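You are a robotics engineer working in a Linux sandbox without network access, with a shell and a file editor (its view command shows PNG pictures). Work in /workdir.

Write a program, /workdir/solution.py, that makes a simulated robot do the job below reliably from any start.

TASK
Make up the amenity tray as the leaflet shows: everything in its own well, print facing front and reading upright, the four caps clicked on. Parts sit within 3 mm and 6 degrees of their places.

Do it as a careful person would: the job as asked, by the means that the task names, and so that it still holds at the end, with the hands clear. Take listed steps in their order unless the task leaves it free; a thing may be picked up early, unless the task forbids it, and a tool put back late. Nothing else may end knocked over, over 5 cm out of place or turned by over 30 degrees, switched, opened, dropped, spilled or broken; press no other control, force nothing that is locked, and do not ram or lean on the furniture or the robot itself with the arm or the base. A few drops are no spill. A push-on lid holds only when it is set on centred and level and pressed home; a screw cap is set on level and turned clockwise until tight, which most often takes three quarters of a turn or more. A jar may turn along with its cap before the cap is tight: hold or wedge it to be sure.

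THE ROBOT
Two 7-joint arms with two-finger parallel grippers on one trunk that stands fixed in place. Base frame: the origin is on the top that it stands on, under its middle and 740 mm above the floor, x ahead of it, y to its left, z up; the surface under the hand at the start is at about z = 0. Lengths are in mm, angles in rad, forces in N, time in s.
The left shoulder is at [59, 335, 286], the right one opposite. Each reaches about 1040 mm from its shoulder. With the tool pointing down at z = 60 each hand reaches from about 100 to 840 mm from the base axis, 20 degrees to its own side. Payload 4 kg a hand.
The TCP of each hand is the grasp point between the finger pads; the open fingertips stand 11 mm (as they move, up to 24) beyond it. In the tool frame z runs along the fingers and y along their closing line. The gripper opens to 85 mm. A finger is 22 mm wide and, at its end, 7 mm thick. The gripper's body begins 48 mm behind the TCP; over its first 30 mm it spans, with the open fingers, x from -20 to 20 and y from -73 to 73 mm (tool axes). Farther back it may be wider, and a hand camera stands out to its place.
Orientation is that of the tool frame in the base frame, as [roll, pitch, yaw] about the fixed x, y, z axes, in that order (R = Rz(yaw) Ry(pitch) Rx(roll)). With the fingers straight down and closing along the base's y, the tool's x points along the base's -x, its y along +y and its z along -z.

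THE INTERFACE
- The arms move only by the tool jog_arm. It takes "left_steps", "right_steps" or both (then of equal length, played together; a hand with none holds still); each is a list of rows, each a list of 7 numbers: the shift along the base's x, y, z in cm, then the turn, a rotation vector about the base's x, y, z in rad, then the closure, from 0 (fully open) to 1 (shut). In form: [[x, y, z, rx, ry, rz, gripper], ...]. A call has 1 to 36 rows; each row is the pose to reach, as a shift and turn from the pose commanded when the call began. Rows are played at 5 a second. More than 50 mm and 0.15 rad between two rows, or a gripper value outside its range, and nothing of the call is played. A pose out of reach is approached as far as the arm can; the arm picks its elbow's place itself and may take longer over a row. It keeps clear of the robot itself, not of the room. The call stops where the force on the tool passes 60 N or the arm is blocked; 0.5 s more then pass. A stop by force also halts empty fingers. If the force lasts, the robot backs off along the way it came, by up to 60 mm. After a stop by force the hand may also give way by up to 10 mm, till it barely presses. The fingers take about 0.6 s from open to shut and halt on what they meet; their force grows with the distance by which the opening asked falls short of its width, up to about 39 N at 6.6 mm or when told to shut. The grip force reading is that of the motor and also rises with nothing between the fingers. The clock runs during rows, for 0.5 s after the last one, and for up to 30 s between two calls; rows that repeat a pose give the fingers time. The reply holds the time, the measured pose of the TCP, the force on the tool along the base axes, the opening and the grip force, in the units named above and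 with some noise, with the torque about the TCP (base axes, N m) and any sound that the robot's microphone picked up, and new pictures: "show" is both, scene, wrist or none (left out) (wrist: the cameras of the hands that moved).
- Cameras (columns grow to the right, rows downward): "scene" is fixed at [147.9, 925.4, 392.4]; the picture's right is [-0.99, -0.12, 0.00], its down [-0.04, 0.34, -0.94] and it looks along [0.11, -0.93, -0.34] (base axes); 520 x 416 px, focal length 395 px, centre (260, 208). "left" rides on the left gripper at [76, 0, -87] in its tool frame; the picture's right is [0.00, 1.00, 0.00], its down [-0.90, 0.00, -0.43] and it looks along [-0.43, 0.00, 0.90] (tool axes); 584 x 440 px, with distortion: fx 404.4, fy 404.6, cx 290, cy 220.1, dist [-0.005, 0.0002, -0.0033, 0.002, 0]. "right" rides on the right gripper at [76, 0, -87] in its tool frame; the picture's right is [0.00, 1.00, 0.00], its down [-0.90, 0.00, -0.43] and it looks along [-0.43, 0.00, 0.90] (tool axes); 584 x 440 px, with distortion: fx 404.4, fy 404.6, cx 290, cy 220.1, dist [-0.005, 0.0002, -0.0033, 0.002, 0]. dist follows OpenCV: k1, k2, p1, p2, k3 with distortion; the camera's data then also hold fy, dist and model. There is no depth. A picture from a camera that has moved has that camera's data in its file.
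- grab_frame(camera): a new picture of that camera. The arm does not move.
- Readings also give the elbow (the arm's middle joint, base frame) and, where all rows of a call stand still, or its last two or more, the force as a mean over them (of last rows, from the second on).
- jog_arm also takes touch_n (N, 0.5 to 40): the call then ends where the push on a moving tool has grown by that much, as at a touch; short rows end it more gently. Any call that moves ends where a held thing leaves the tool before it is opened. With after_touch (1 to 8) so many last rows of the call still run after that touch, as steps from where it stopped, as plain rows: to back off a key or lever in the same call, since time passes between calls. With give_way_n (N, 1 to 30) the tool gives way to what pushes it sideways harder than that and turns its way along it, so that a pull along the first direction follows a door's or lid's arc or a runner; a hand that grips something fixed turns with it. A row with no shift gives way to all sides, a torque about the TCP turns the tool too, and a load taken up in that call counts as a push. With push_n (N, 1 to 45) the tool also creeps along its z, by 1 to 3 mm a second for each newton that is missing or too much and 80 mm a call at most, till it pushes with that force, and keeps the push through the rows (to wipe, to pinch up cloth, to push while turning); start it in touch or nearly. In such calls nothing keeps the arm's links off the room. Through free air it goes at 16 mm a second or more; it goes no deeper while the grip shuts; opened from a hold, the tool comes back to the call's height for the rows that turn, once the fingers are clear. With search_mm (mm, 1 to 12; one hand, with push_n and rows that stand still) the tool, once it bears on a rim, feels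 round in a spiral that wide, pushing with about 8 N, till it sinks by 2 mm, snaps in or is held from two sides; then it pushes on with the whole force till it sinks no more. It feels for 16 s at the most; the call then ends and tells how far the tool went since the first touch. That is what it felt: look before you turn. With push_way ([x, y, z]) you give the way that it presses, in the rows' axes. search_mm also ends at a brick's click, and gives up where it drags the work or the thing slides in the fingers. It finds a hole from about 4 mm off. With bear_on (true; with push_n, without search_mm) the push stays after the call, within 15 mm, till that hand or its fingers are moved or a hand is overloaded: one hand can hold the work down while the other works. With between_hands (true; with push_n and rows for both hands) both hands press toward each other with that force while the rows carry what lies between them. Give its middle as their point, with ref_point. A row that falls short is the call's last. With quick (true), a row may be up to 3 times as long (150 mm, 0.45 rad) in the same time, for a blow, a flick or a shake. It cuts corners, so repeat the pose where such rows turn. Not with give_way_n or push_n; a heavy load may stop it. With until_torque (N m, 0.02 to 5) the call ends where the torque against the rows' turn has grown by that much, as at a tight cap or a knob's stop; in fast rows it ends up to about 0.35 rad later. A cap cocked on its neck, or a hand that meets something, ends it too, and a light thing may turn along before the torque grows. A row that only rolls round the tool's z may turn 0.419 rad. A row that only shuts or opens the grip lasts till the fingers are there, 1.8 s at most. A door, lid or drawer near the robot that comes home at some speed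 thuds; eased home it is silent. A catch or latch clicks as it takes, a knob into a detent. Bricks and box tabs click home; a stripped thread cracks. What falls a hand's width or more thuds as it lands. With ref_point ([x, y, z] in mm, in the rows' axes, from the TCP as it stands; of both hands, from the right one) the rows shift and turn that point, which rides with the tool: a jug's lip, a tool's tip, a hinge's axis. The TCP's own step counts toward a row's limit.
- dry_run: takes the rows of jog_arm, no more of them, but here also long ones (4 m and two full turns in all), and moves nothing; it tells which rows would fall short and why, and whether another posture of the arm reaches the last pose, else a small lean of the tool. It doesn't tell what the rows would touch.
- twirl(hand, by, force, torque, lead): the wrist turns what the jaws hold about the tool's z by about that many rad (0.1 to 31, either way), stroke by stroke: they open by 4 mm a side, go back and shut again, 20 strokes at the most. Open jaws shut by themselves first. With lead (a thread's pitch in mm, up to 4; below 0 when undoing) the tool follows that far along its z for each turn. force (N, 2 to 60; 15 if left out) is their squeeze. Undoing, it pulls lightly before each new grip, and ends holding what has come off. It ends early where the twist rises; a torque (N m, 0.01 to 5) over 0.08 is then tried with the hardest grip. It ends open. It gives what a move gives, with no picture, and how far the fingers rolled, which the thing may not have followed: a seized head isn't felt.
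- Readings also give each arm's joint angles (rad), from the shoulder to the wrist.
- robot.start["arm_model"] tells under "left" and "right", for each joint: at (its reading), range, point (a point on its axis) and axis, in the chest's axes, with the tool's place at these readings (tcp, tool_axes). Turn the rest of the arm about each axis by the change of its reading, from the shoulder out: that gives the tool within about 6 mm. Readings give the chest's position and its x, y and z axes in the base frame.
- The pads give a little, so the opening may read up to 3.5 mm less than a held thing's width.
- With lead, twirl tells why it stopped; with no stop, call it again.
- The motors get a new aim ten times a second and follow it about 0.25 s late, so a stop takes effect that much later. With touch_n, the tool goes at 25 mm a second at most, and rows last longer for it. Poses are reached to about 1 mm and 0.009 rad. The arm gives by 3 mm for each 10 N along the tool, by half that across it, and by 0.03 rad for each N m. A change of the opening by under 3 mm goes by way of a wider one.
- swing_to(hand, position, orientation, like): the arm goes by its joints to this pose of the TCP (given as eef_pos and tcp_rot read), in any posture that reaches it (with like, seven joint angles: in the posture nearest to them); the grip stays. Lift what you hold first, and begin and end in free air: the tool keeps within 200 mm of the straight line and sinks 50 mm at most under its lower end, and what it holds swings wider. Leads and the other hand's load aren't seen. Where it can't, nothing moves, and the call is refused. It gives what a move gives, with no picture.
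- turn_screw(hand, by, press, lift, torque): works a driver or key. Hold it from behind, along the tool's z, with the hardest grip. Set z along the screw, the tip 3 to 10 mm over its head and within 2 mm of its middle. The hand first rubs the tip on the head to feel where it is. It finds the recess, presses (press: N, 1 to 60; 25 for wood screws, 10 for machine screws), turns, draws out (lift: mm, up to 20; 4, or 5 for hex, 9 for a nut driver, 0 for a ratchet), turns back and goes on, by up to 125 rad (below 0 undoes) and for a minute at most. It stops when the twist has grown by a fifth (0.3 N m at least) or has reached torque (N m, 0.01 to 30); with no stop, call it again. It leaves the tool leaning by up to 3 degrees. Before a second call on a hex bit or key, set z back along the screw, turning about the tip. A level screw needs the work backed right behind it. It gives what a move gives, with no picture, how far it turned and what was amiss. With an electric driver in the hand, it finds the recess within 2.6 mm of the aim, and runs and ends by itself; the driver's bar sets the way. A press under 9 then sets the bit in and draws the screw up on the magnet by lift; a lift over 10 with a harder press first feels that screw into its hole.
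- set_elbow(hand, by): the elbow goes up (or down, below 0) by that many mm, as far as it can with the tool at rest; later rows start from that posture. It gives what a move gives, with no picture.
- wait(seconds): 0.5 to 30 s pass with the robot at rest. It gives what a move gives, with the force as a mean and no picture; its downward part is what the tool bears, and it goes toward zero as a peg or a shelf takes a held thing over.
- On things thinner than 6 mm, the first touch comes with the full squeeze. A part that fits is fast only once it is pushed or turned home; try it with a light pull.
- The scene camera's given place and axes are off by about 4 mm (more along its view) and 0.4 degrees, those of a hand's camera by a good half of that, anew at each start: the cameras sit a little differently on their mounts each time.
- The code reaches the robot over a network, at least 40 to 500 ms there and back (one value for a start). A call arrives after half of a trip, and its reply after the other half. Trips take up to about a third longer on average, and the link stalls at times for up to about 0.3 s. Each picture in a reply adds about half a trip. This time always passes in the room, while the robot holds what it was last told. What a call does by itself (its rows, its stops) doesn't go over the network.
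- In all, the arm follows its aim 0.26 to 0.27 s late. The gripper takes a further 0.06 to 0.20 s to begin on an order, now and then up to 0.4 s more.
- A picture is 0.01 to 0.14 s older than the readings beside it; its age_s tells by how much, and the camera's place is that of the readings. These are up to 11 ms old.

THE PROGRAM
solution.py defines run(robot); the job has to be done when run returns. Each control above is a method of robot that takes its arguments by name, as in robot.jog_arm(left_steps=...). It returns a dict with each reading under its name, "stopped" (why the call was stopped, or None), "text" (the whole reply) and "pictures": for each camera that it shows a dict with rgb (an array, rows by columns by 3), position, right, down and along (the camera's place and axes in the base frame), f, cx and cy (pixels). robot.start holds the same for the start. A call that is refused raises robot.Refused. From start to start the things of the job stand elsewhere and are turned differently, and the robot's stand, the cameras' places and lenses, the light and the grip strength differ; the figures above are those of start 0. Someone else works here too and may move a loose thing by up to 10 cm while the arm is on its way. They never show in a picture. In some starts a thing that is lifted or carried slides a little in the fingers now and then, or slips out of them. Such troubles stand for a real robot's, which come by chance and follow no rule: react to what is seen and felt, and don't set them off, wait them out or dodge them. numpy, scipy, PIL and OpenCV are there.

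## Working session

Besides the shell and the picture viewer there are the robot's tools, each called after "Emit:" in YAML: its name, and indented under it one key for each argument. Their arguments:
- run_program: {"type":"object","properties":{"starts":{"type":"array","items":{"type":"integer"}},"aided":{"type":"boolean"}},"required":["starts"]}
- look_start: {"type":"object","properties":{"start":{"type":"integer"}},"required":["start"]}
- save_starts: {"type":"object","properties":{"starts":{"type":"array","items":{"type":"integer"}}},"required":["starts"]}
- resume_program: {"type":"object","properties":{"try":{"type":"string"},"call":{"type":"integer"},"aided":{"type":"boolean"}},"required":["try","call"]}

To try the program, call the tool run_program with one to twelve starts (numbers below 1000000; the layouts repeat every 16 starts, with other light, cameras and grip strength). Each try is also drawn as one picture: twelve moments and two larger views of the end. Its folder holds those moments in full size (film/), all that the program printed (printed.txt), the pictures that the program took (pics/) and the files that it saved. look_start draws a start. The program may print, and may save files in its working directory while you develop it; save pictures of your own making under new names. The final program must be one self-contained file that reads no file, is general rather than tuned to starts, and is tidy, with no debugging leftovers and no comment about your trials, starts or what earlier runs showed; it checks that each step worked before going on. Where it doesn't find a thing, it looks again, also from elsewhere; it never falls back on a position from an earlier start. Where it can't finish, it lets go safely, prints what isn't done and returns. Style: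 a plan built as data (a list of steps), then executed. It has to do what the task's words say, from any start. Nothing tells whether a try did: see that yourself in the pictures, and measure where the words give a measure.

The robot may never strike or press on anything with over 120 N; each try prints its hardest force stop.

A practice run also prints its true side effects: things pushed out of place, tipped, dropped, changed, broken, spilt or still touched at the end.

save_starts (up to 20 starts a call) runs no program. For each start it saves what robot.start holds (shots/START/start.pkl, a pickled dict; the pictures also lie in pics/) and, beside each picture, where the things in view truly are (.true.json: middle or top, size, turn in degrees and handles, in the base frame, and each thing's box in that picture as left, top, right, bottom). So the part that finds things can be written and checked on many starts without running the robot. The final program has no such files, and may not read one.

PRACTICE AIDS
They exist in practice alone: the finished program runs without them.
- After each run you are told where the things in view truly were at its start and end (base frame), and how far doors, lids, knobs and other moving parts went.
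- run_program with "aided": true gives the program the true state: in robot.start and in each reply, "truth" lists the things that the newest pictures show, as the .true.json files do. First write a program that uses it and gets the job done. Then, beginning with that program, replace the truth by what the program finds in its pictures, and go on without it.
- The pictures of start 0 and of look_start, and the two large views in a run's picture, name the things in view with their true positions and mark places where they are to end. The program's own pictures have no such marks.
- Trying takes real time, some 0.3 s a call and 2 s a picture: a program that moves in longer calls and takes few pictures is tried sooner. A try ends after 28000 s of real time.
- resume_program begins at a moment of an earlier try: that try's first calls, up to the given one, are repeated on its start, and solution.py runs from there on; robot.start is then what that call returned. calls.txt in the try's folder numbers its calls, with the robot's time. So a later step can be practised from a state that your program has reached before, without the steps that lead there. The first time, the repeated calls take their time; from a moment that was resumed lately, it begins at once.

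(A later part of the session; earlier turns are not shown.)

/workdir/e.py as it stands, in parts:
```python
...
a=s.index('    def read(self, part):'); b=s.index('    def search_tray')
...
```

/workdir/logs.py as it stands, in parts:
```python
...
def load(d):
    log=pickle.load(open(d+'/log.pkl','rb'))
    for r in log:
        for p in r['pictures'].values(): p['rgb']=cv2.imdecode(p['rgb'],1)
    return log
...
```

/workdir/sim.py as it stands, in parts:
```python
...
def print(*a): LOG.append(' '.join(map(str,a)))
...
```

Emit:
run_program:
  starts: [87,88,89,90,91,92,93,94,95,96,97,98]
  aided: false

```text
start 87: the program ran to its end; ended at 1033 s after 475 calls; force stops 0; side effects: none; picture: runs/025_start87/film.png
truly, at the start (base frame, mm): amenity tray middle [347.0, -121.0, 9.0], turned -92.0 degrees; little shampoo bottle middle [419.0, 251.0, 36.0], turned -174.0 degrees; little conditioner bottle middle [495.0, 358.0, 36.0], turned -133.0 degrees; little bath gel bottle middle [484.0, -43.0, 36.0], turned -52.0 degrees; little body lotion bottle middle [209.0, 372.0, 36.0], turned 32.0 degrees; tooth glass middle [470.0, -574.0, 43.0], turned -102.0 degrees; tooth glass middle [275.0, -631.0, 43.0], turned -110.0 degrees; blue dental kit middle [659.0, 70.0, 13.0], turned -40.0 degrees; white dental kit middle [437.0, 143.0, 13.0], turned 173.0 degrees; shower cap box middle [206.0, -525.0, 28.0], turned 176.0 degrees; cotton pads box middle [471.0, -457.0, 28.0], turned 57.0 degrees; china soap dish middle [307.0, -521.0, 13.0], turned 103.0 degrees; yellow soap middle [299.0, -384.0, 11.0], turned 180.0 degrees; welcome card middle [507.0, -190.0, 38.0], turned -86.0 degrees; little black cap middle [182.0, 154.0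, 8.0], turned 65.0 degrees; little black cap middle [286.0, 197.0, 8.0], turned 110.0 degrees
truly, at the end (base frame, mm): amenity tray middle [347.0, -121.0, 9.0], turned -92.0 degrees; little shampoo bottle middle [409.0, 47.0, 42.0], turned -92.0 degrees; little conditioner bottle middle [408.0, 2.0, 42.0], turned -91.0 degrees; little bath gel bottle middle [407.0, -46.0, 42.0], turned -92.0 degrees; little body lotion bottle middle [406.0, -92.0, 42.0], turned -91.0 degrees; tooth glass middle [395.0, -206.0, 49.0], turned -44.0 degrees; tooth glass middle [392.0, -279.0, 49.0], turned -112.0 degrees; blue dental kit middle [337.0, -22.0, 19.0], turned -92.0 degrees; white dental kit middle [286.0, -19.0, 19.0], turned -92.0 degrees; shower cap box middle [324.0, -271.0, 34.0], turned -91.0 degrees; cotton pads box middle [274.0, -270.0, 34.0], turned -92.0 degrees; china soap dish middle [304.0, -175.0, 19.0], turned 88.0 degrees; yellow soap middle [303.0, -175.0, 33.0], turned -92.0 degrees; welcome card middle [413.0, -143.0, 41.0], turned -92.0 degrees; little black cap middle [406.0, -92.0, 75.0], turned 64.0 degrees; little black cap middle [409.0, 47.0, 75.0], turned -132.0 degrees
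cap of the shampoo: it is not between the fingers
cap of the shampoo: it is no longer where it was
The tray is made up.

start 88: the program ran to its end; ended at 1170 s after 549 calls; force stops 0; side effects: none; picture: runs/025_start88/film.png
truly, at the start (base frame, mm): amenity tray middle [337.0, -76.0, 9.0], turned -93.0 degrees; little shampoo bottle middle [481.0, 19.0, 36.0], turned -126.0 degrees; little conditioner bottle middle [497.0, 269.0, 36.0], turned -146.0 degrees; little bath gel bottle middle [371.0, 227.0, 36.0], turned 80.0 degrees; little body lotion bottle middle [482.0, 88.0, 36.0], turned 58.0 degrees; tooth glass middle [532.0, -302.0, 43.0], turned -176.0 degrees; tooth glass middle [78.0, -486.0, 43.0], turned 14.0 degrees; blue dental kit middle [566.0, 313.0, 13.0], turned 90.0 degrees; white dental kit middle [145.0, 136.0, 13.0], turned 87.0 degrees; shower cap box middle [92.0, -237.0, 28.0], turned 118.0 degrees; cotton pads box middle [210.0, -371.0, 28.0], turned -130.0 degrees; china soap dish middle [367.0, -384.0, 13.0], turned 66.0 degrees; yellow soap middle [324.0, -554.0, 11.0], turned 32.0 degrees; welcome card middle [499.0, -203.0, 38.0], turned -91.0 degrees; little black cap middle [201.0, 207.0, 8.0], turned -122.0 degrees; little black cap middle [239.0, 284.0, 8.0], turned -14.0 degrees
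truly, at the end (base frame, mm): amenity tray middle [337.0, -76.0, 9.0], turned -93.0 degrees; little shampoo bottle middle [404.0, 91.0, 42.0], turned -93.0 degrees; little conditioner bottle middle [401.0, 44.0, 42.0], turned -93.0 degrees; little bath gel bottle middle [399.0, 0.0, 42.0], turned -92.0 degrees; little body lotion bottle middle [396.0, -48.0, 42.0], turned -93.0 degrees; tooth glass middle [384.0, -163.0, 49.0], turned 151.0 degrees; tooth glass middle [379.0, -237.0, 49.0], turned -153.0 degrees; blue dental kit middle [329.0, 25.0, 19.0], turned -93.0 degrees; white dental kit middle [278.0, 28.0, 19.0], turned -93.0 degrees; shower cap box middle [310.0, -224.0, 34.0], turned -93.0 degrees; cotton pads box middle [261.0, -222.0, 34.0], turned -93.0 degrees; china soap dish middle [292.0, -130.0, 19.0], turned 87.0 degrees; yellow soap middle [293.0, -130.0, 33.0], turned 88.0 degrees; welcome card middle [402.0, -99.0, 41.0], turned -93.0 degrees; little black cap middle [396.0, -48.0, 75.0], turned -79.0 degrees; little black cap middle [399.0, 0.0, 75.0], turned -61.0 degrees
The tray is made up.

start 89: the program ran to its end; ended at 925 s after 460 calls; force stops 0; side effects: none; picture: runs/025_start89/film.png
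truly, at the start (base frame, mm): amenity tray middle [276.0, -83.0, 9.0], turned -100.0 degrees; little shampoo bottle middle [501.0, -17.0, 36.0], turned -96.0 degrees; little conditioner bottle middle [368.0, 189.0, 36.0], turned 178.0 degrees; little bath gel bottle middle [209.0, 307.0, 36.0], turned 10.0 degrees; little body lotion bottle middle [357.0, 405.0, 36.0], turned 48.0 degrees; tooth glass middle [434.0, -373.0, 43.0], turned 126.0 degrees; tooth glass middle [574.0, -351.0, 43.0], turned 41.0 degrees; blue dental kit middle [597.0, 277.0, 13.0], turned 121.0 degrees; white dental kit middle [495.0, 104.0, 13.0], turned -92.0 degrees; shower cap box middle [470.0, -598.0, 28.0], turned 39.0 degrees; cotton pads box middle [301.0, -452.0, 28.0], turned 44.0 degrees; china soap dish middle [199.0, -377.0, 13.0], turned 158.0 degrees; yellow soap middle [226.0, -542.0, 11.0], turned -161.0 degrees; welcome card middle [446.0, -165.0, 38.0], turned -99.0 degrees; little black cap middle [404.0, 341.0, 8.0], turned 104.0 degrees; little black cap middle [277.0, 301.0, 8.0], turned 82.0 degrees
truly, at the end (base frame, mm): amenity tray middle [276.0, -83.0, 9.0], turned -100.0 degrees; little shampoo bottle middle [364.0, 74.0, 42.0], turned -101.0 degrees; little conditioner bottle middle [355.0, 29.0, 42.0], turned -100.0 degrees; little bath gel bottle middle [348.0, -17.0, 42.0], turned -101.0 degrees; little body lotion bottle middle [338.0, -63.0, 42.0], turned -100.0 degrees; tooth glass middle [311.0, -177.0, 49.0], turned 101.0 degrees; tooth glass middle [297.0, -247.0, 49.0], turned 46.0 degrees; blue dental kit middle [282.0, 17.0, 19.0], turned -100.0 degrees; white dental kit middle [231.0, 26.0, 19.0], turned -100.0 degrees; shower cap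 box middle [232.0, -227.0, 34.0], turned -100.0 degrees; cotton pads box middle [181.0, -218.0, 34.0], turned -100.0 degrees; china soap dish middle [224.0, -130.0, 19.0], turned -100.0 degrees; yellow soap middle [226.0, -129.0, 33.0], turned -100.0 degrees; welcome card middle [337.0, -115.0, 41.0], turned -100.0 degrees; little black cap middle [348.0, -17.0, 75.0], turned 108.0 degrees; little black cap middle [338.0, -63.0, 75.0], turned -31.0 degrees
The tray is made up.

start 90: the program ran to its end; ended at 1119 s after 566 calls; force stops 0; side effects: none; picture: runs/025_start90/film.png
truly, at the start (base frame, mm): amenity tray middle [298.0, -292.0, 9.0], turned -106.0 degrees; little shampoo bottle middle [478.0, -34.0, 36.0], turned 38.0 degrees; little conditioner bottle middle [157.0, 11.0, 36.0], turned 43.0 degrees; little bath gel bottle middle [327.0, -3.0, 36.0], turned 41.0 degrees; little body lotion bottle middle [90.0, 182.0, 36.0], turned -178.0 degrees; tooth glass middle [490.0, -498.0, 43.0], turned 85.0 degrees; tooth glass middle [370.0, -745.0, 43.0], turned 59.0 degrees; blue dental kit middle [552.0, 75.0, 13.0], turned -92.0 degrees; white dental kit middle [448.0, 133.0, 13.0], turned 60.0 degrees; shower cap box middle [284.0, -692.0, 28.0], turned -105.0 degrees; cotton pads box middle [641.0, -532.0, 28.0], turned -88.0 degrees; china soap dish middle [87.0, -471.0, 13.0], turned -178.0 degrees; yellow soap middle [399.0, -566.0, 11.0], turned -117.0 degrees; welcome card middle [485.0, -251.0, 38.0], turned -82.0 degrees; little black cap middle [237.0, 46.0, 8.0], turned 76.0 degrees; little black cap middle [265.0, 101.0, 8.0], turned 95.0 degrees
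truly, at the end (base frame, mm): amenity tray middle [298.0, -292.0, 9.0], turned -106.0 degrees; little shampoo bottle middle [399.0, -144.0, 42.0], turned -106.0 degrees; little conditioner bottle middle [386.0, -189.0, 42.0], turned -105.0 degrees; little bath gel bottle middle [374.0, -232.0, 42.0], turned -106.0 degrees; little body lotion bottle middle [361.0, -276.0, 42.0], turned -107.0 degrees; tooth glass middle [324.0, -386.0, 49.0], turned 99.0 degrees; tooth glass middle [302.0, -456.0, 49.0], turned 57.0 degrees; blue dental kit middle [313.0, -193.0, 19.0], turned -106.0 degrees; white dental kit middle [263.0, -177.0, 19.0], turned -106.0 degrees; shower cap box middle [240.0, -432.0, 34.0], turned -107.0 degrees; cotton pads box middle [191.0, -417.0, 34.0], turned -106.0 degrees; china soap dish middle [242.0, -332.0, 19.0], turned -106.0 degrees; yellow soap middle [241.0, -333.0, 33.0], turned -106.0 degrees; welcome card middle [355.0, -328.0, 41.0], turned -106.0 degrees; little black cap middle [374.0, -232.0, 75.0], turned 75.0 degrees; little black cap middle [361.0, -276.0, 75.0], turned 93.0 degrees
body lotion: the arm fell short
cap of the shampoo: it is not between the fingers
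cap of the shampoo: it is no longer where it was
The tray is made up.

start 91: the program ran to its end; ended at 1371 s after 678 calls; force stops 0; side effects: none; picture: runs/025_start91/film.png
truly, at the start (base frame, mm): amenity tray middle [247.0, -159.0, 9.0], turned -89.0 degrees; little shampoo bottle middle [128.0, 218.0, 36.0], turned -37.0 degrees; little conditioner bottle middle [388.0, -43.0, 36.0], turned -47.0 degrees; little bath gel bottle middle [455.0, -34.0, 36.0], turned 39.0 degrees; little body lotion bottle middle [352.0, 332.0, 36.0], turned -161.0 degrees; tooth glass middle [293.0, -618.0, 43.0], turned -155.0 degrees; tooth glass middle [377.0, -421.0, 43.0], turned 78.0 degrees; blue dental kit middle [557.0, 253.0, 13.0], turned 126.0 degrees; white dental kit middle [378.0, 160.0, 13.0], turned -77.0 degrees; shower cap box middle [180.0, -495.0, 28.0], turned -147.0 degrees; cotton pads box middle [479.0, -588.0, 28.0], turned 135.0 degrees; china soap dish middle [266.0, -496.0, 13.0], turned -101.0 degrees; yellow soap middle [566.0, -475.0, 11.0], turned -62.0 degrees; welcome card middle [412.0, -272.0, 38.0], turned -80.0 degrees; little black cap middle [124.0, 128.0, 8.0], turned 65.0 degrees; little black cap middle [221.0, 187.0, 8.0], turned 57.0 degrees
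truly, at the end (base frame, mm): amenity tray middle [247.0, -159.0, 9.0], turned -89.0 degrees; little shampoo bottle middle [302.0, 11.0, 42.0], turned -89.0 degrees; little conditioner bottle middle [305.0, -35.0, 42.0], turned -90.0 degrees; little bath gel bottle middle [304.0, -81.0, 42.0], turned -89.0 degrees; little body lotion bottle middle [305.0, -127.0, 42.0], turned -90.0 degrees; tooth glass middle [299.0, -315.0, 49.0], turned -154.0 degrees; tooth glass middle [299.0, -244.0, 49.0], turned 124.0 degrees; blue dental kit middle [234.0, -59.0, 19.0], turned -89.0 degrees; white dental kit middle [183.0, -59.0, 19.0], turned -90.0 degrees; shower cap box middle [231.0, -310.0, 34.0], turned -89.0 degrees; cotton pads box middle [181.0, -311.0, 34.0], turned -90.0 degrees; china soap dish middle [206.0, -215.0, 19.0], turned -90.0 degrees; yellow soap middle [204.0, -216.0, 33.0], turned 91.0 degrees; welcome card middle [313.0, -178.0, 41.0], turned -89.0 degrees; little black cap middle [305.0, -127.0, 75.0], turned 66.0 degrees; little black cap middle [304.0, -81.0, 75.0], turned 68.0 degrees
conditioner: stopped in row 11 (right hand): the held thing left the tool; the commanded pose is now the measured one
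bath gel: stopped in row 14 (left hand): the held thing left the tool; the commanded pose is now the measured one
body lotion: its print is not to the front
The tray is made up.

start 92: the program ran to its end; ended at 1002 s after 459 calls; force stops 0; side effects: none; picture: runs/025_start92/film.png
truly, at the start (base frame, mm): amenity tray middle [348.0, 130.0, 9.0], turned -91.0 degrees; little shampoo bottle middle [270.0, 468.0, 36.0], turned 70.0 degrees; little conditioner bottle middle [57.0, 511.0, 36.0], turned -137.0 degrees; little bath gel bottle middle [120.0, 493.0, 36.0], turned 94.0 degrees; little body lotion bottle middle [343.0, 433.0, 36.0], turned -153.0 degrees; tooth glass middle [604.0, -230.0, 43.0], turned -17.0 degrees; tooth glass middle [195.0, -91.0, 43.0], turned 32.0 degrees; blue dental kit middle [546.0, 544.0, 13.0], turned -42.0 degrees; white dental kit middle [429.0, 458.0, 13.0], turned -102.0 degrees; shower cap box middle [466.0, -180.0, 28.0], turned 110.0 degrees; cotton pads box middle [316.0, -151.0, 28.0], turned -86.0 degrees; china soap dish middle [549.0, -67.0, 13.0], turned 88.0 degrees; yellow soap middle [63.0, -182.0, 11.0], turned -129.0 degrees; welcome card middle [489.0, 56.0, 38.0], turned -88.0 degrees; little black cap middle [213.0, 463.0, 8.0], turned 61.0 degrees; little black cap middle [263.0, 563.0, 8.0], turned 112.0 degrees
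truly, at the end (base frame, mm): amenity tray middle [348.0, 130.0, 9.0], turned -91.0 degrees; little shampoo bottle middle [408.0, 300.0, 42.0], turned -91.0 degrees; little conditioner bottle middle [407.0, 254.0, 42.0], turned -91.0 degrees; little bath gel bottle middle [406.0, 206.0, 42.0], turned -91.0 degrees; little body lotion bottle middle [406.0, 162.0, 42.0], turned -91.0 degrees; tooth glass middle [396.0, -27.0, 49.0], turned -18.0 degrees; tooth glass middle [396.0, 45.0, 49.0], turned 32.0 degrees; blue dental kit middle [337.0, 229.0, 19.0], turned -91.0 degrees; white dental kit middle [285.0, 230.0, 19.0], turned -91.0 degrees; shower cap box middle [327.0, -21.0, 34.0], turned -91.0 degrees; cotton pads box middle [278.0, -20.0, 34.0], turned -90.0 degrees; china soap dish middle [305.0, 76.0, 19.0], turned 90.0 degrees; yellow soap middle [305.0, 76.0, 33.0], turned 90.0 degrees; welcome card middle [413.0, 110.0, 41.0], turned -90.0 degrees; little black cap middle [406.0, 162.0, 75.0], turned 75.0 degrees; little black cap middle [407.0, 254.0, 75.0], turned 96.0 degrees
blue dental kit: stopped in row 8 (left hand): the held thing left the tool; the commanded pose is now the measured one
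The tray is made up.

start 93: the program ran to its end; ended at 833 s after 439 calls; force stops 0; side effects: none; picture: runs/025_start93/film.png
truly, at the start (base frame, mm): amenity tray middle [320.0, 53.0, 9.0], turned -89.0 degrees; little shampoo bottle middle [446.0, 339.0, 36.0], turned 86.0 degrees; little bath gel bottle middle [167.0, 540.0, 36.0], turned -143.0 degrees; little body lotion bottle middle [392.0, 428.0, 36.0], turned 140.0 degrees; tooth glass middle [422.0, -320.0, 43.0], turned -99.0 degrees; tooth glass middle [350.0, -432.0, 43.0], turned -57.0 degrees; blue dental kit middle [480.0, 153.0, 13.0], turned -105.0 degrees; white dental kit middle [218.0, 310.0, 13.0], turned -168.0 degrees; shower cap box middle [325.0, -274.0, 28.0], turned -113.0 degrees; cotton pads box middle [511.0, -243.0, 28.0], turned -66.0 degrees; china soap dish middle [100.0, -167.0, 13.0], turned 73.0 degrees; yellow soap middle [234.0, -340.0, 11.0], turned -13.0 degrees; welcome card middle [504.0, -30.0, 38.0], turned -70.0 degrees; little black cap middle [365.0, 373.0, 8.0], turned 60.0 degrees; little black cap middle [422.0, 481.0, 8.0], turned 98.0 degrees; little black cap middle [185.0, 437.0, 8.0], turned 83.0 degrees
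truly, at the end (base frame, mm): amenity tray middle [321.0, 53.0, 9.0], turned -89.0 degrees; little shampoo bottle middle [376.0, 223.0, 42.0], turned -89.0 degrees; little conditioner bottle middle [378.0, 177.0, 42.0], turned -90.0 degrees; little bath gel bottle middle [377.0, 132.0, 42.0], turned -89.0 degrees; little body lotion bottle middle [378.0, 85.0, 42.0], turned -89.0 degrees; tooth glass middle [372.0, -31.0, 49.0], turned -127.0 degrees; tooth glass middle [373.0, -104.0, 49.0], turned -56.0 degrees; blue dental kit middle [307.0, 152.0, 19.0], turned -89.0 degrees; white dental kit middle [255.0, 152.0, 19.0], turned -89.0 degrees; shower cap box middle [305.0, -98.0, 34.0], turned -89.0 degrees; cotton pads box middle [255.0, -98.0, 34.0], turned -89.0 degrees; china soap dish middle [280.0, -3.0, 19.0], turned 91.0 degrees; welcome card middle [387.0, 34.0, 41.0], turned -89.0 degrees; little black cap middle [376.0, 223.0, 75.0], turned 31.0 degrees; little black cap middle [378.0, 177.0, 75.0], turned 99.0 degrees; little black cap middle [378.0, 85.0, 75.0], turned 115.0 degrees
The tray is made up.

start 94: the program ran to its end; ended at 1186 s after 509 calls; force stops 0; side effects: none; picture: runs/025_start94/film.png
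truly, at the start (base frame, mm): amenity tray middle [351.0, -82.0, 9.0], turned -85.0 degrees; little shampoo bottle middle [131.0, 141.0, 36.0], turned -174.0 degrees; little conditioner bottle middle [424.0, 189.0, 36.0], turned -90.0 degrees; little bath gel bottle middle [171.0, -192.0, 36.0], turned 96.0 degrees; little body lotion bottle middle [187.0, 238.0, 36.0], turned 24.0 degrees; tooth glass middle [57.0, -461.0, 43.0], turned -78.0 degrees; tooth glass middle [617.0, -367.0, 43.0], turned -13.0 degrees; blue dental kit middle [180.0, 433.0, 13.0], turned 161.0 degrees; white dental kit middle [504.0, 124.0, 13.0], turned 90.0 degrees; shower cap box middle [272.0, -381.0, 28.0], turned 12.0 degrees; cotton pads box middle [420.0, -412.0, 28.0], turned -132.0 degrees; china soap dish middle [178.0, -331.0, 13.0], turned -85.0 degrees; yellow soap middle [545.0, -495.0, 11.0], turned -94.0 degrees; welcome card middle [511.0, -191.0, 38.0], turned -86.0 degrees; little black cap middle [383.0, 278.0, 8.0], turned -158.0 degrees; little black cap middle [279.0, 198.0, 8.0], turned 67.0 degrees
truly, at the end (base frame, mm): amenity tray middle [351.0, -82.0, 9.0], turned -85.0 degrees; little shampoo bottle middle [395.0, 92.0, 42.0], turned -86.0 degrees; little conditioner bottle middle [397.0, 46.0, 42.0], turned -85.0 degrees; little bath gel bottle middle [402.0, 0.0, 42.0], turned -85.0 degrees; little body lotion bottle middle [407.0, -46.0, 42.0], turned -87.0 degrees; tooth glass middle [414.0, -236.0, 49.0], turned -133.0 degrees; tooth glass middle [409.0, -164.0, 49.0], turned 98.0 degrees; blue dental kit middle [330.0, 16.0, 19.0], turned -85.0 degrees; white dental kit middle [278.0, 13.0, 19.0], turned -85.0 degrees; shower cap box middle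 [345.0, -234.0, 34.0], turned -85.0 degrees; cotton pads box middle [297.0, -237.0, 34.0], turned -85.0 degrees; china soap dish middle [314.0, -141.0, 19.0], turned 95.0 degrees; yellow soap middle [315.0, -141.0, 33.0], turned -85.0 degrees; welcome card middle [419.0, -96.0, 41.0], turned -85.0 degrees; little black cap middle [395.0, 92.0, 75.0], turned -152.0 degrees; little black cap middle [397.0, 46.0, 75.0], turned 27.0 degrees
left glass: it is no longer where it was
right glass: it is no longer where it was
blue dental kit: stopped in row 16 (left hand): the held thing left the tool; the commanded pose is now the measured one
blue dental kit: stopped in row 16 (left hand): the held thing left the tool; the commanded pose is now the measured one
The tray is made up.

start 95: the program ran to its end; ended at 2395 s after 969 calls; force stops 0; side effects: none; picture: runs/025_start95/film.png
truly, at the start (base frame, mm): amenity tray middle [260.0, -202.0, 9.0], turned -90.0 degrees; little shampoo bottle middle [423.0, 78.0, 36.0], turned -71.0 degrees; little conditioner bottle middle [446.0, -222.0, 36.0], turned -165.0 degrees; little body lotion bottle middle [227.0, 364.0, 36.0], turned -48.0 degrees; tooth glass middle [413.0, -461.0, 43.0], turned -35.0 degrees; tooth glass middle [201.0, -493.0, 43.0], turned 115.0 degrees; blue dental kit middle [299.0, 82.0, 13.0], turned -158.0 degrees; white dental kit middle [31.0, 152.0, 13.0], turned 98.0 degrees; shower cap box middle [121.0, -542.0, 28.0], turned -46.0 degrees; cotton pads box middle [546.0, -461.0, 28.0], turned 132.0 degrees; china soap dish middle [404.0, -650.0, 13.0], turned -179.0 degrees; yellow soap middle [315.0, -699.0, 11.0], turned 168.0 degrees; welcome card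 middle [434.0, -344.0, 38.0], turned -100.0 degrees; little black cap middle [405.0, 170.0, 8.0], turned 76.0 degrees; little black cap middle [137.0, 186.0, 8.0], turned 93.0 degrees; little black cap middle [155.0, 278.0, 8.0], turned 71.0 degrees
truly, at the end (base frame, mm): amenity tray middle [260.0, -202.0, 9.0], turned -90.0 degrees; little shampoo bottle middle [319.0, -34.0, 42.0], turned -91.0 degrees; little conditioner bottle middle [320.0, -78.0, 42.0], turned -90.0 degrees; little bath gel bottle middle [318.0, -126.0, 42.0], turned -91.0 degrees; little body lotion bottle middle [317.0, -171.0, 42.0], turned -92.0 degrees; tooth glass middle [309.0, -288.0, 49.0], turned -35.0 degrees; tooth glass middle [309.0, -359.0, 49.0], turned -140.0 degrees; blue dental kit middle [249.0, -103.0, 19.0], turned -90.0 degrees; white dental kit middle [197.0, -101.0, 19.0], turned -90.0 degrees; shower cap box middle [245.0, -351.0, 35.0], turned -90.0 degrees; cotton pads box middle [205.0, -352.0, 30.0], turned -90.0 degrees; china soap dish middle [218.0, -256.0, 19.0], turned -90.0 degrees; yellow soap middle [219.0, -256.0, 33.0], turned -90.0 degrees; welcome card middle [326.0, -223.0, 41.0], turned -90.0 degrees; little black cap middle [317.0, -171.0, 75.0], turned 86.0 degrees; little black cap middle [319.0, -34.0, 75.0], turned 120.0 degrees
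shower cap box: it does not sit in its place
shower cap box: it is no longer where it was
shower cap box: it does not sit in its place
shower cap box: it is no longer where it was
shower cap box: it does not sit in its place
shower cap box: it is no longer where it was
shower cap box: it does not sit in its place
shower cap box: it is no longer where it was
shower cap box: it does not sit in its place
shower cap box: it is no longer where it was
shower cap box: it does not sit in its place
shower cap box: it is no longer where it was
conditioner: its print is not to the front
The tray is made up.

start 96: the program ran to its end; ended at 1093 s after 491 calls; force stops 0; side effects: none; picture: runs/025_start96/film.png
truly, at the start (base frame, mm): amenity tray middle [342.0, -40.0, 9.0], turned -81.0 degrees; little shampoo bottle middle [516.0, 311.0, 36.0], turned 110.0 degrees; little conditioner bottle middle [355.0, 256.0, 36.0], turned 151.0 degrees; little bath gel bottle middle [442.0, 364.0, 36.0], turned 28.0 degrees; little body lotion bottle middle [507.0, 148.0, 36.0], turned -101.0 degrees; tooth glass middle [578.0, -282.0, 43.0], turned -180.0 degrees; tooth glass middle [572.0, -420.0, 43.0], turned 164.0 degrees; blue dental kit middle [592.0, 320.0, 13.0], turned 107.0 degrees; white dental kit middle [177.0, 371.0, 13.0], turned 93.0 degrees; shower cap box middle [109.0, -541.0, 28.0], turned 54.0 degrees; cotton pads box middle [228.0, -495.0, 28.0], turned -149.0 degrees; china soap dish middle [200.0, -318.0, 13.0], turned -56.0 degrees; yellow soap middle [355.0, -397.0, 11.0], turned -140.0 degrees; welcome card middle [504.0, -189.0, 38.0], turned -87.0 degrees; little black cap middle [242.0, 275.0, 8.0], turned 89.0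 degrees; little black cap middle [430.0, 227.0, 8.0], turned 87.0 degrees
truly, at the end (base frame, mm): amenity tray middle [342.0, -40.0, 9.0], turned -81.0 degrees; little shampoo bottle middle [374.0, 137.0, 42.0], turned -81.0 degrees; little conditioner bottle middle [381.0, 91.0, 42.0], turned -81.0 degrees; little bath gel bottle middle [388.0, 46.0, 42.0], turned -80.0 degrees; little body lotion bottle middle [394.0, 0.0, 42.0], turned -81.0 degrees; tooth glass middle [404.0, -115.0, 49.0], turned -156.0 degrees; tooth glass middle [417.0, -187.0, 49.0], turned 158.0 degrees; blue dental kit middle [314.0, 57.0, 19.0], turned -81.0 degrees; white dental kit middle [263.0, 49.0, 19.0], turned -81.0 degrees; shower cap box middle [347.0, -192.0, 34.0], turned -81.0 degrees; cotton pads box middle [298.0, -198.0, 34.0], turned -81.0 degrees; china soap dish middle [310.0, -101.0, 19.0], turned 99.0 degrees; yellow soap middle [309.0, -101.0, 33.0], turned 99.0 degrees; welcome card middle [410.0, -50.0, 41.0], turned -81.0 degrees; little black cap middle [394.0, 0.0, 75.0], turned 165.0 degrees; little black cap middle [381.0, 91.0, 75.0], turned 81.0 degrees
cap of the body lotion: it is not between the fingers
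cap of the body lotion: it is no longer where it was
The tray is made up.

start 97: the program ran to its end; ended at 1298 s after 605 calls; force stops 0; side effects: none; picture: runs/025_start97/film.png
truly, at the start (base frame, mm): amenity tray middle [343.0, -43.0, 9.0], turned -98.0 degrees; little shampoo bottle middle [415.0, 265.0, 36.0], turned -12.0 degrees; little conditioner bottle middle [214.0, 328.0, 36.0], turned 60.0 degrees; little bath gel bottle middle [159.0, 37.0, 36.0], turned 80.0 degrees; little body lotion bottle middle [502.0, 160.0, 36.0], turned -95.0 degrees; tooth glass middle [600.0, -427.0, 43.0], turned 69.0 degrees; tooth glass middle [339.0, -561.0, 43.0], turned -2.0 degrees; blue dental kit middle [361.0, 491.0, 13.0], turned -165.0 degrees; white dental kit middle [539.0, 340.0, 13.0], turned 95.0 degrees; shower cap box middle [519.0, -421.0, 28.0], turned 3.0 degrees; cotton pads box middle [443.0, -366.0, 28.0], turned -109.0 degrees; china soap dish middle [161.0, -241.0, 13.0], turned 107.0 degrees; yellow soap middle [341.0, -405.0, 11.0], turned -152.0 degrees; welcome card middle [495.0, -150.0, 38.0], turned -90.0 degrees; little black cap middle [258.0, 213.0, 8.0], turned 88.0 degrees; little black cap middle [465.0, 298.0, 8.0], turned 116.0 degrees
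truly, at the end (base frame, mm): amenity tray middle [343.0, -43.0, 9.0], turned -98.0 degrees; little shampoo bottle middle [424.0, 117.0, 42.0], turned -98.0 degrees; little conditioner bottle middle [418.0, 71.0, 42.0], turned -95.0 degrees; little bath gel bottle middle [411.0, 26.0, 42.0], turned -98.0 degrees; little body lotion bottle middle [405.0, -20.0, 42.0], turned -98.0 degrees; tooth glass middle [381.0, -133.0, 49.0], turned 47.0 degrees; tooth glass middle [371.0, -206.0, 49.0], turned 5.0 degrees; blue dental kit middle [344.0, 58.0, 19.0], turned -98.0 degrees; white dental kit middle [292.0, 66.0, 19.0], turned -98.0 degrees; shower cap box middle [305.0, -190.0, 34.0], turned -98.0 degrees; cotton pads box middle [256.0, -182.0, 34.0], turned -98.0 degrees; china soap dish middle [293.0, -92.0, 19.0], turned -98.0 degrees; yellow soap middle [294.0, -91.0, 33.0], turned 82.0 degrees; welcome card middle [406.0, -72.0, 41.0], turned -98.0 degrees; little black cap middle [405.0, -20.0, 75.0], turned 81.0 degrees; little black cap middle [418.0, 71.0, 75.0], turned 110.0 degrees
cap of the shampoo: stopped in row 18 (left hand): the held thing left the tool; the commanded pose is now the measured one
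cap of the bath gel: stopped in row 11 (left hand): the held thing left the tool; the commanded pose is now the measured one
cotton pads box: the arm fell short
The tray is made up.

start 98: the program ran to its end; ended at 942 s after 459 calls; force stops 0; side effects: none; picture: runs/025_start98/film.png
truly, at the start (base frame, mm): amenity tray middle [320.0, -100.0, 9.0], turned -90.0 degrees; little shampoo bottle middle [304.0, 151.0, 36.0], turned 33.0 degrees; little conditioner bottle middle [479.0, -14.0, 36.0], turned -87.0 degrees; little bath gel bottle middle [413.0, 140.0, 36.0], turned -106.0 degrees; little body lotion bottle middle [162.0, -57.0, 36.0], turned 64.0 degrees; tooth glass middle [532.0, -442.0, 43.0], turned -173.0 degrees; tooth glass middle [109.0, -420.0, 43.0], turned 178.0 degrees; blue dental kit middle [576.0, 182.0, 13.0], turned -161.0 degrees; white dental kit middle [581.0, 358.0, 13.0], turned 152.0 degrees; shower cap box middle [360.0, -376.0, 28.0], turned 124.0 degrees; cotton pads box middle [360.0, -499.0, 28.0], turned -84.0 degrees; china soap dish middle [274.0, -386.0, 13.0], turned -29.0 degrees; yellow soap middle [439.0, -394.0, 11.0], turned 91.0 degrees; welcome card middle [483.0, -177.0, 38.0], turned -99.0 degrees; little black cap middle [244.0, 162.0, 8.0], turned -35.0 degrees; little black cap middle [280.0, 297.0, 8.0], turned 111.0 degrees
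truly, at the end (base frame, mm): amenity tray middle [320.0, -100.0, 9.0], turned -90.0 degrees; little shampoo bottle middle [378.0, 70.0, 42.0], turned -90.0 degrees; little conditioner bottle middle [378.0, 24.0, 42.0], turned -90.0 degrees; little bath gel bottle middle [377.0, -22.0, 42.0], turned -91.0 degrees; little body lotion bottle middle [378.0, -69.0, 42.0], turned -90.0 degrees; tooth glass middle [372.0, -185.0, 49.0], turned -143.0 degrees; tooth glass middle [371.0, -258.0, 49.0], turned 133.0 degrees; blue dental kit middle [308.0, 0.0, 19.0], turned -91.0 degrees; white dental kit middle [256.0, 0.0, 19.0], turned -90.0 degrees; shower cap box middle [303.0, -250.0, 34.0], turned -90.0 degrees; cotton pads box middle [253.0, -249.0, 34.0], turned -90.0 degrees; china soap dish middle [278.0, -156.0, 19.0], turned 91.0 degrees; welcome card middle [386.0, -121.0, 41.0], turned -90.0 degrees; little black cap middle [378.0, 24.0, 75.0], turned 6.0 degrees; little black cap middle [377.0, -22.0, 75.0], turned 29.0 degrees; little black cap middle [378.0, 70.0, 75.0], turned 139.0 degrees
The tray is made up.
```

View /workdir/runs/025_start95/film.png

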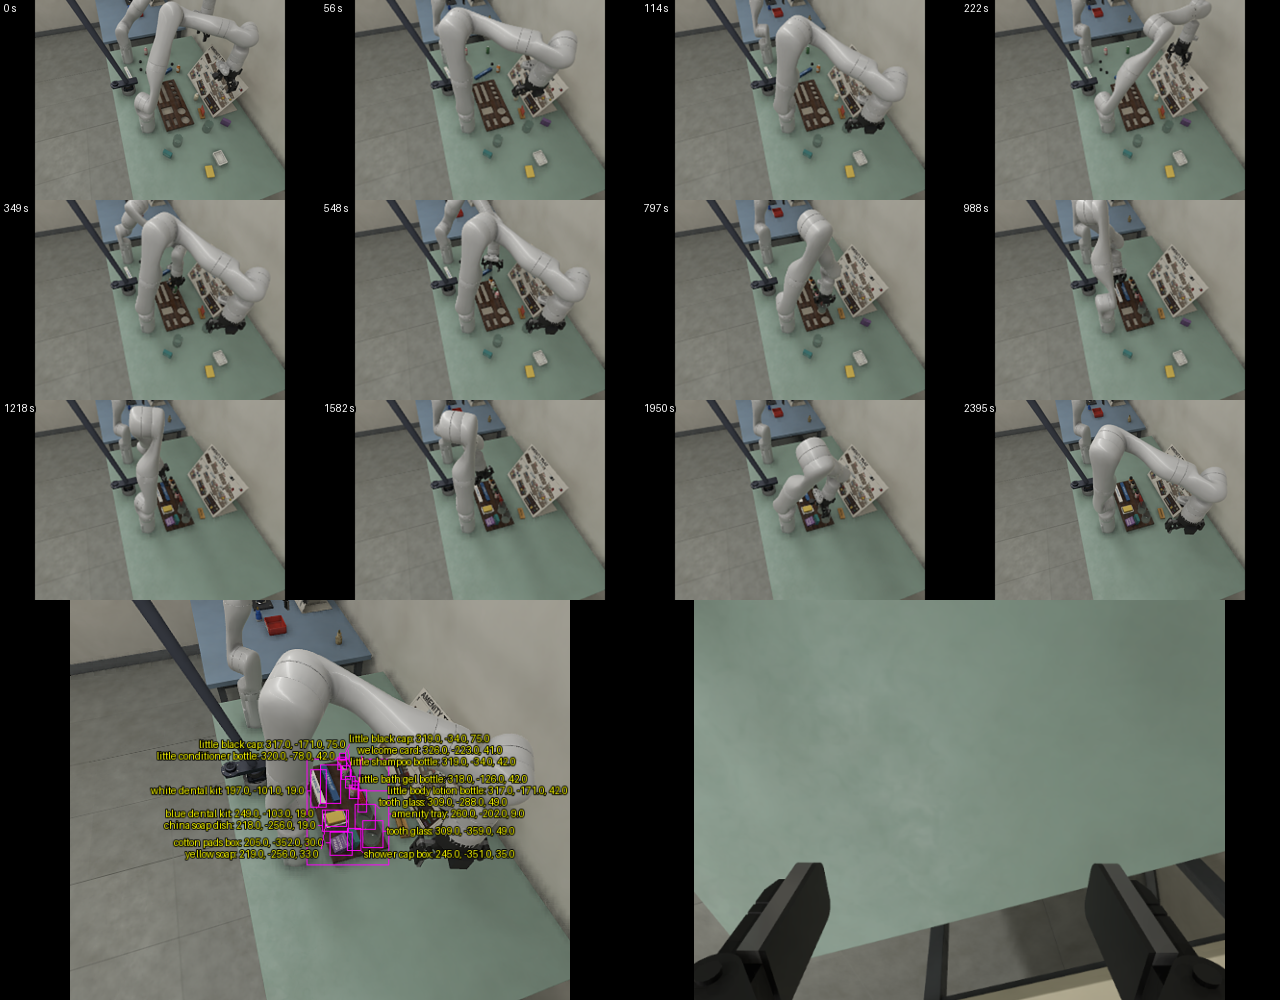

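```bash
cd /workdir/runs/025_start95; ls; ls film; ls pics | grep png | wc -l; ls pics | tail -5; cat printed.txt | tail -20; tail -5 calls.txt | cut -c1-300; cat pics/$(ls pics | grep json | tail -1) | head -c 900
```

```text
calls.txt
film
film.png
pics
printed.txt
solution.py
00_0s.png
01_56s.png
02_114s.png
03_222s.png
04_349s.png
05_548s.png
06_797s.png
07_988s.png
08_1218s.png
09_1582s.png
10_1950s.png
11_2395s.png
252
982_right.png
986_right.json
986_right.png
998_right.json
998_right.png
shower cap box: it does not sit in its place
shower cap box: it is no longer where it was
shower cap box: it does not sit in its place
shower cap box: it is no longer where it was
shower cap box: it does not sit in its place
shower cap box: it is no longer where it was
shower cap box: it does not sit in its place
shower cap box: it is no longer where it was
shower cap box: it does not sit in its place
shower cap box: it is no longer where it was
shower cap box: it does not sit in its place
shower cap box: it is no longer where it was
conditioner: its print is not to the front
The tray is made up.
964 2386.8 s jog_arm
965 2387.6 s dry_run
966 2389.7 s jog_arm
967 2390.4 s dry_run
968 2394.9 s jog_arm
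{"position": [193.1, -344.8, 240.6], "right": [0.0039, 0.9998, -0.0201], "down": [0.9605, 0.0019, 0.2784], "along": [0.2784, -0.0203, -0.9603], "f": 404.4, "cx": 290.0, "cy": 220.1, "fy": 404.6, "dist": [-0.005, 0.0002, -0.0033, 0.002, 0], "model": "radial", "age_s": 0.028}
```

```bash
cd /workdir && cat > pv.py <<'E'
import sys,glob,cv2,numpy as np,json,os
d='runs/'+sys.argv[1]+'/pics/'
F=sorted([f for f in glob.glob(d+'*.png') if 'scene' not in f],key=lambda f:int(os.path.basename(f).split('_')[0]))
if sys.argv[2]=='l':
    for i,f in list(enumerate(F))[int(sys.argv[3]):int(sys.argv[4])]:
        j=json.load(open(f[:-3]+'json')); p=np.array(j['position']); a=np.array(j['along']); print(i,os.path.basename(f)[:-4],p.round(),(p+a*(30-p[2])/a[2])[:2].round(),end=' | ')
    sys.exit()
ims=[cv2.putText(cv2.imread(F[int(a)]),a+':'+os.path.basename(F[int(a)])[:-4],(5,25),0,.9,(0,255,255),2) for a in sys.argv[2:]]
C=4 if len(ims)>6 else 3
ims+=[ims[0]*0]*(-len(ims)%C)
cv2.imwrite('v/a.png',cv2.resize(np.vstack([np.hstack(ims[i:i+C]) for i in range(0,len(ims),C)]),None,fx=2.5/C,fy=2.5/C,interpolation=cv2.INTER_AREA))
E
python pv.py 025_start95 l 92 125; python pv.py 025_start95 -4 -3 -2 -1
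```

```text
92 467_right [ 24. 212. 210.] [ 31. 161.] | 93 478_right [ 20. 224. 137.] [ 25. 194.] | 94 483_right [ 198. -174.  171.] [ 199. -134.] | 95 498_right [ 196. -160.  218.] [ 196. -107.] | 96 500_right [ 554. -647.  133.] [ 405. -649.] | 97 508_right [ 519. -646.   68.] [ 463. -647.] | 98 512_right [ 220. -142.   99.] [ 219. -241.] | 99 517_right [ 219. -102.  140.] [ 218. -261.] | 100 520_right [ 288. -827.  165.] [ 316. -693.] | 101 525_right [ 292. -804.   93.] [ 305. -741.] | 102 529_right [ 323. -254.  140.] [ 211. -253.] | 103 538_right [ 350. -256.  186.] [ 193. -255.] | 104 540_right [  -3. -658.  216.] [ 132. -530.] | 105 542_right [ 194. -616.  202.] [ 108. -529.] | 106 546_right [ 184. -606.  129.] [ 135. -555.] | 107 551_right [ 186. -776.  156.] [ 250. -712.] | 108 558_right [ 176. -787.  201.] [ 265. -699.] | 109 560_right [ 344. -804.  183.] [ 234. -694.] | 110 563_right [ 326. -787.  113.] [ 267. -728.] | 111 567_right [ 342. -352.  144.] [ 227. -352.] | 112 578_right [ 373. -350.  188.] [ 214. -350.] | 113 580_right [ 300. -452.  276.] [ 228. -325.] | 114 583_right [ 418. -574.  218.] [ 558. -448.] | 115 585_right [ 448. -549.  190.] [ 570. -439.] | 116 590_right [ 466. -531.  119.] [ 534. -470.] | 117 594_right [ 293. -353.  150.] [ 170. -351.] | 118 600_right [ 331. -350.  198.] [ 136. -348.] | 119 602_right [ 250. -452.  277.] [ 176. -324.] | 120 605_right [143. -24. 230.] [343. -31.] | 121 607_right [ 142. -115.  231.] [ 343. -122.] | 122 611_right [ 366. -461.  291.] [ 289. -327.] | 123 613_right [ 298. -451.  278.] [ 225. -324.] | 124 615_right [  56. -446.  270.] [ 256. -368.] | 
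```

View /workdir/v/a.png

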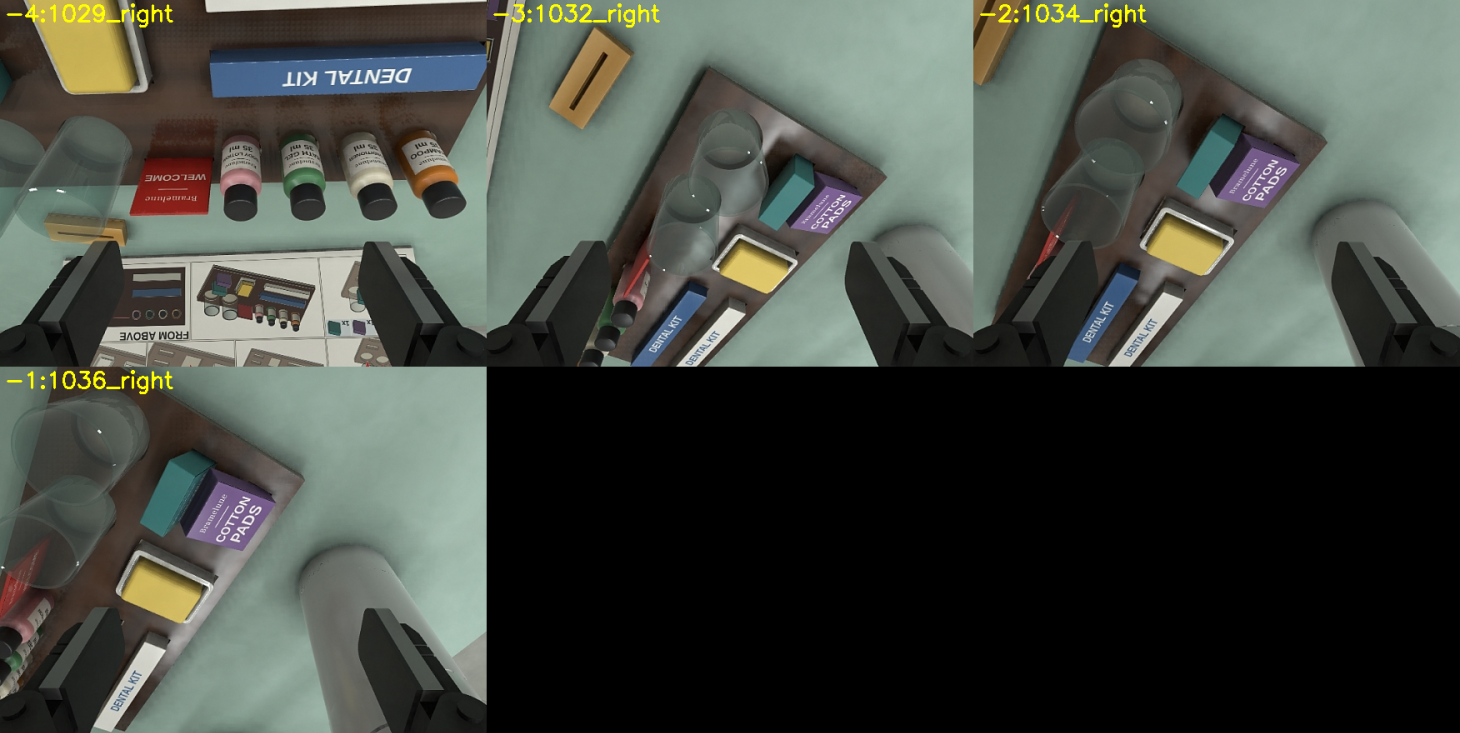

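```bash
cd /workdir && python pv.py 025_start95 118 119 122 123 124 125 126 127 128 129 130 131; python pv.py 025_start95 l 124 135; sed -n 560,590p runs/025_start95/calls.txt | tr '\n' ';'
```

```text
124 615_right [  56. -446.  270.] [ 256. -368.] | 125 617_right [ 101. -448.  224.] [ 254. -361.] | 126 619_right [  85. -433.  392.] [ 258. -377.] | 127 621_right [ 192. -345.  302.] [ 287. -345.] | 128 623_right [ 324. -451.  276.] [ 250. -324.] | 129 625_right [ 323. -232.  276.] [ 250. -358.] | 130 628_right [  88. -404.  384.] [ 260. -375.] | 131 631_right [ 374. -352.  200.] [ 210. -351.] | 132 635_right [  90. -434.  395.] [ 266. -379.] | 133 637_right [  99. -430.  378.] [ 265. -377.] | 134 640_right [ 308. -460.  297.] [ 227. -323.] | 560 1240.7 s dry_run;561 1243.2 s jog_arm;562 1244.0 s dry_run;563 1248.3 s jog_arm;564 1248.9 s dry_run;565 1253.6 s jog_arm;566 1254.2 s dry_run;567 1258.9 s jog_arm;568 1263.1 s dry_run;569 1269.2 s jog_arm;570 1273.9 s jog_arm;571 1275.2 s dry_run;572 1281.6 s jog_arm;573 1284.4 s jog_arm;574 1285.0 s dry_run;575 1291.3 s jog_arm;576 1294.4 s jog_arm;577 1295.2 s dry_run;578 1297.1 s jog_arm;579 1297.7 s dry_run;580 1303.8 s jog_arm;581 1305.4 s jog_arm;582 1306.0 s dry_run;583 1310.7 s jog_arm;584 1315.0 s dry_run;585 1321.1 s jog_arm;586 1325.8 s jog_arm;587 1327.0 s dry_run;588 1332.9 s jog_arm;589 1338.6 s jog_arm;590 1341.7 s jog_arm;
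```

View /workdir/v/a.png

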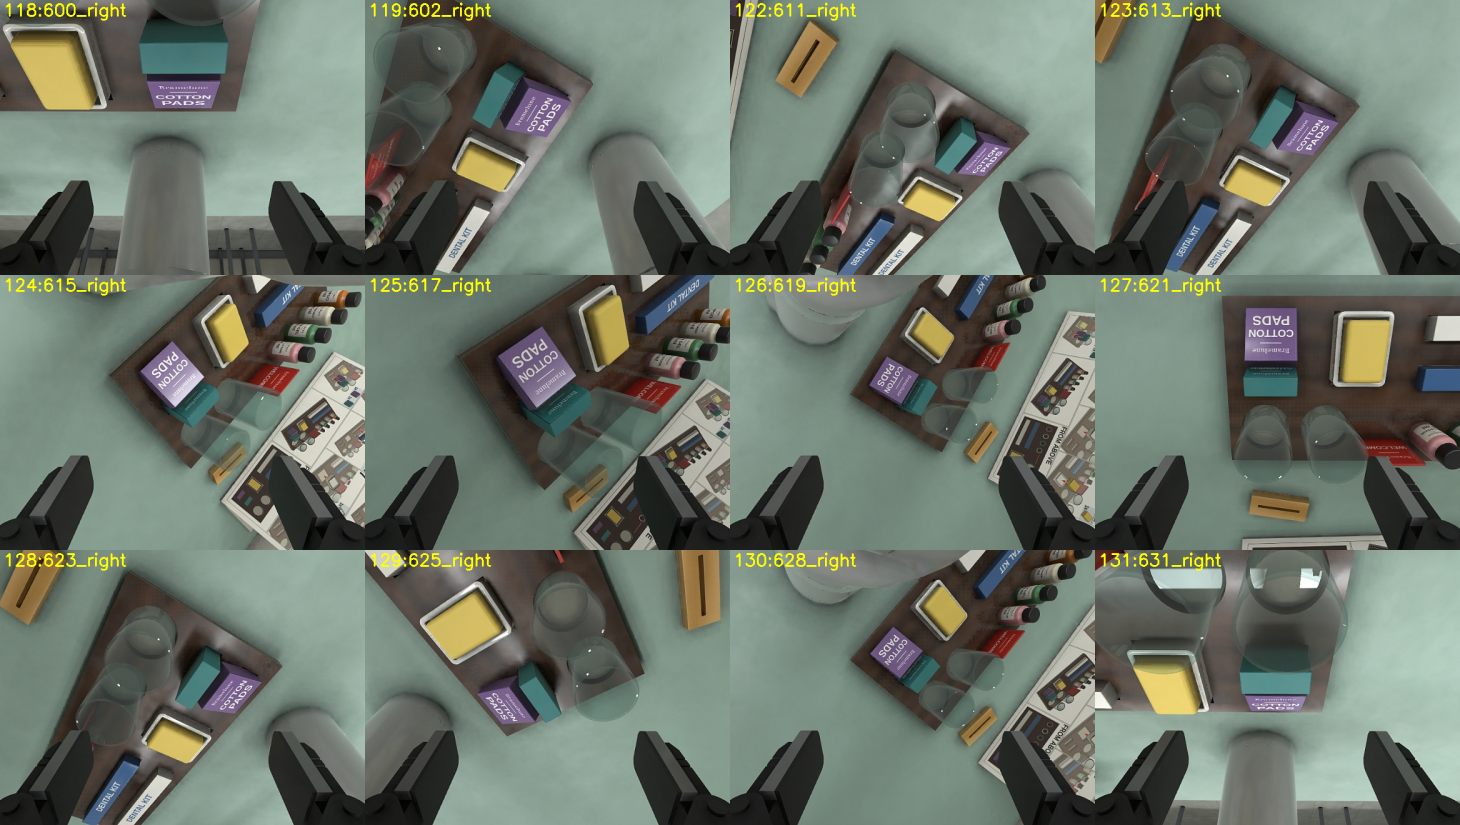

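```bash
cd /workdir && python pv.py 025_start95 111 112 115 116 117 118; sed -n 515,545p runs/025_start95/calls.txt | tr '\n' ';'; cat dev_resume.py; cat dev_common.py
```

```text
515 1138.8 s jog_arm;516 1140.1 s jog_arm;517 1141.4 s jog_arm;518 1142.6 s jog_arm;519 1146.0 s jog_arm;520 1147.7 s jog_arm;521 1149.1 s jog_arm;522 1151.0 s jog_arm;523 1151.7 s dry_run;524 1155.1 s jog_arm;525 1155.8 s dry_run;526 1159.9 s jog_arm;527 1160.8 s dry_run;528 1162.8 s jog_arm;529 1164.3 s jog_arm;530 1168.2 s jog_arm;531 1169.5 s jog_arm;532 1170.8 s jog_arm;533 1171.9 s jog_arm;534 1173.6 s jog_arm;535 1175.0 s jog_arm;536 1175.5 s dry_run;537 1182.3 s jog_arm;538 1183.6 s jog_arm;539 1184.9 s jog_arm;540 1188.4 s jog_arm;541 1189.9 s jog_arm;542 1191.6 s jog_arm;543 1193.3 s jog_arm;544 1194.0 s dry_run;545 1197.6 s jog_arm;
# ---- dev only: resume with the first N steps taken as done
def _after(r,s,j):
    for p in j.plan[:N_DONE]: p.pose=j.room.goal(p); p.placed=p.oriented=True
    exec(AFTER)
hook(Job,'survey',_after)
_do0=Job.do
def _do1(j,p):
    if p in j.plan[N_DONE:N_DONE+N_DO] and not p.placed: _do0(j,p)
Job.do=_do1
import pickle, time
np.set_printoptions(suppress=True, precision=2, linewidth=200)
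class Spy:
    """dev wrapper: keeps the truth and all pictures"""
    def __init__(s, robot):
        s.robot=robot; s.Refused=robot.Refused; s.start=robot.start; s.n=0; s.log=[]; s.truth={}; s.tag=''; s.note(robot.start)
    def note(s,r):
        if r.get('truth') and r.get('pictures'):
            s.last_truth=r['truth']
            for n in {t['name'] for t in r['truth']}: s.truth[n]=[t for t in r['truth'] if t['name']==n]
        if r.get('pictures'):
            s.log.append(dict(r,call=s.n,tag=s.tag,pictures={k:dict(v,rgb=cv2.imencode('.png',np.asarray(v['rgb']))[1]) for k,v in r['pictures'].items()}))
    def __getattr__(s,k):
        def f(**kw):
            r=getattr(s.robot,k)(**kw); s.n+=1; s.text=r.get('text',''); s.note(r); return r
        return f
    def save(s): pickle.dump(s.log,open('log.pkl','wb'))
def true_pose(t): return standing(t['centre'][0],t['centre'][1],np.radians(t['yaw']),t['foot_top_z'][0])
def extra(r): return {k:v for k,v in r.items() if not any(w in k for w in('left_','right_','chest','text','truth','pictures','joints allow')) and v is not None}
def six(P): return np.r_[P[:3,3],np.degrees(turn_vector(P))]
```

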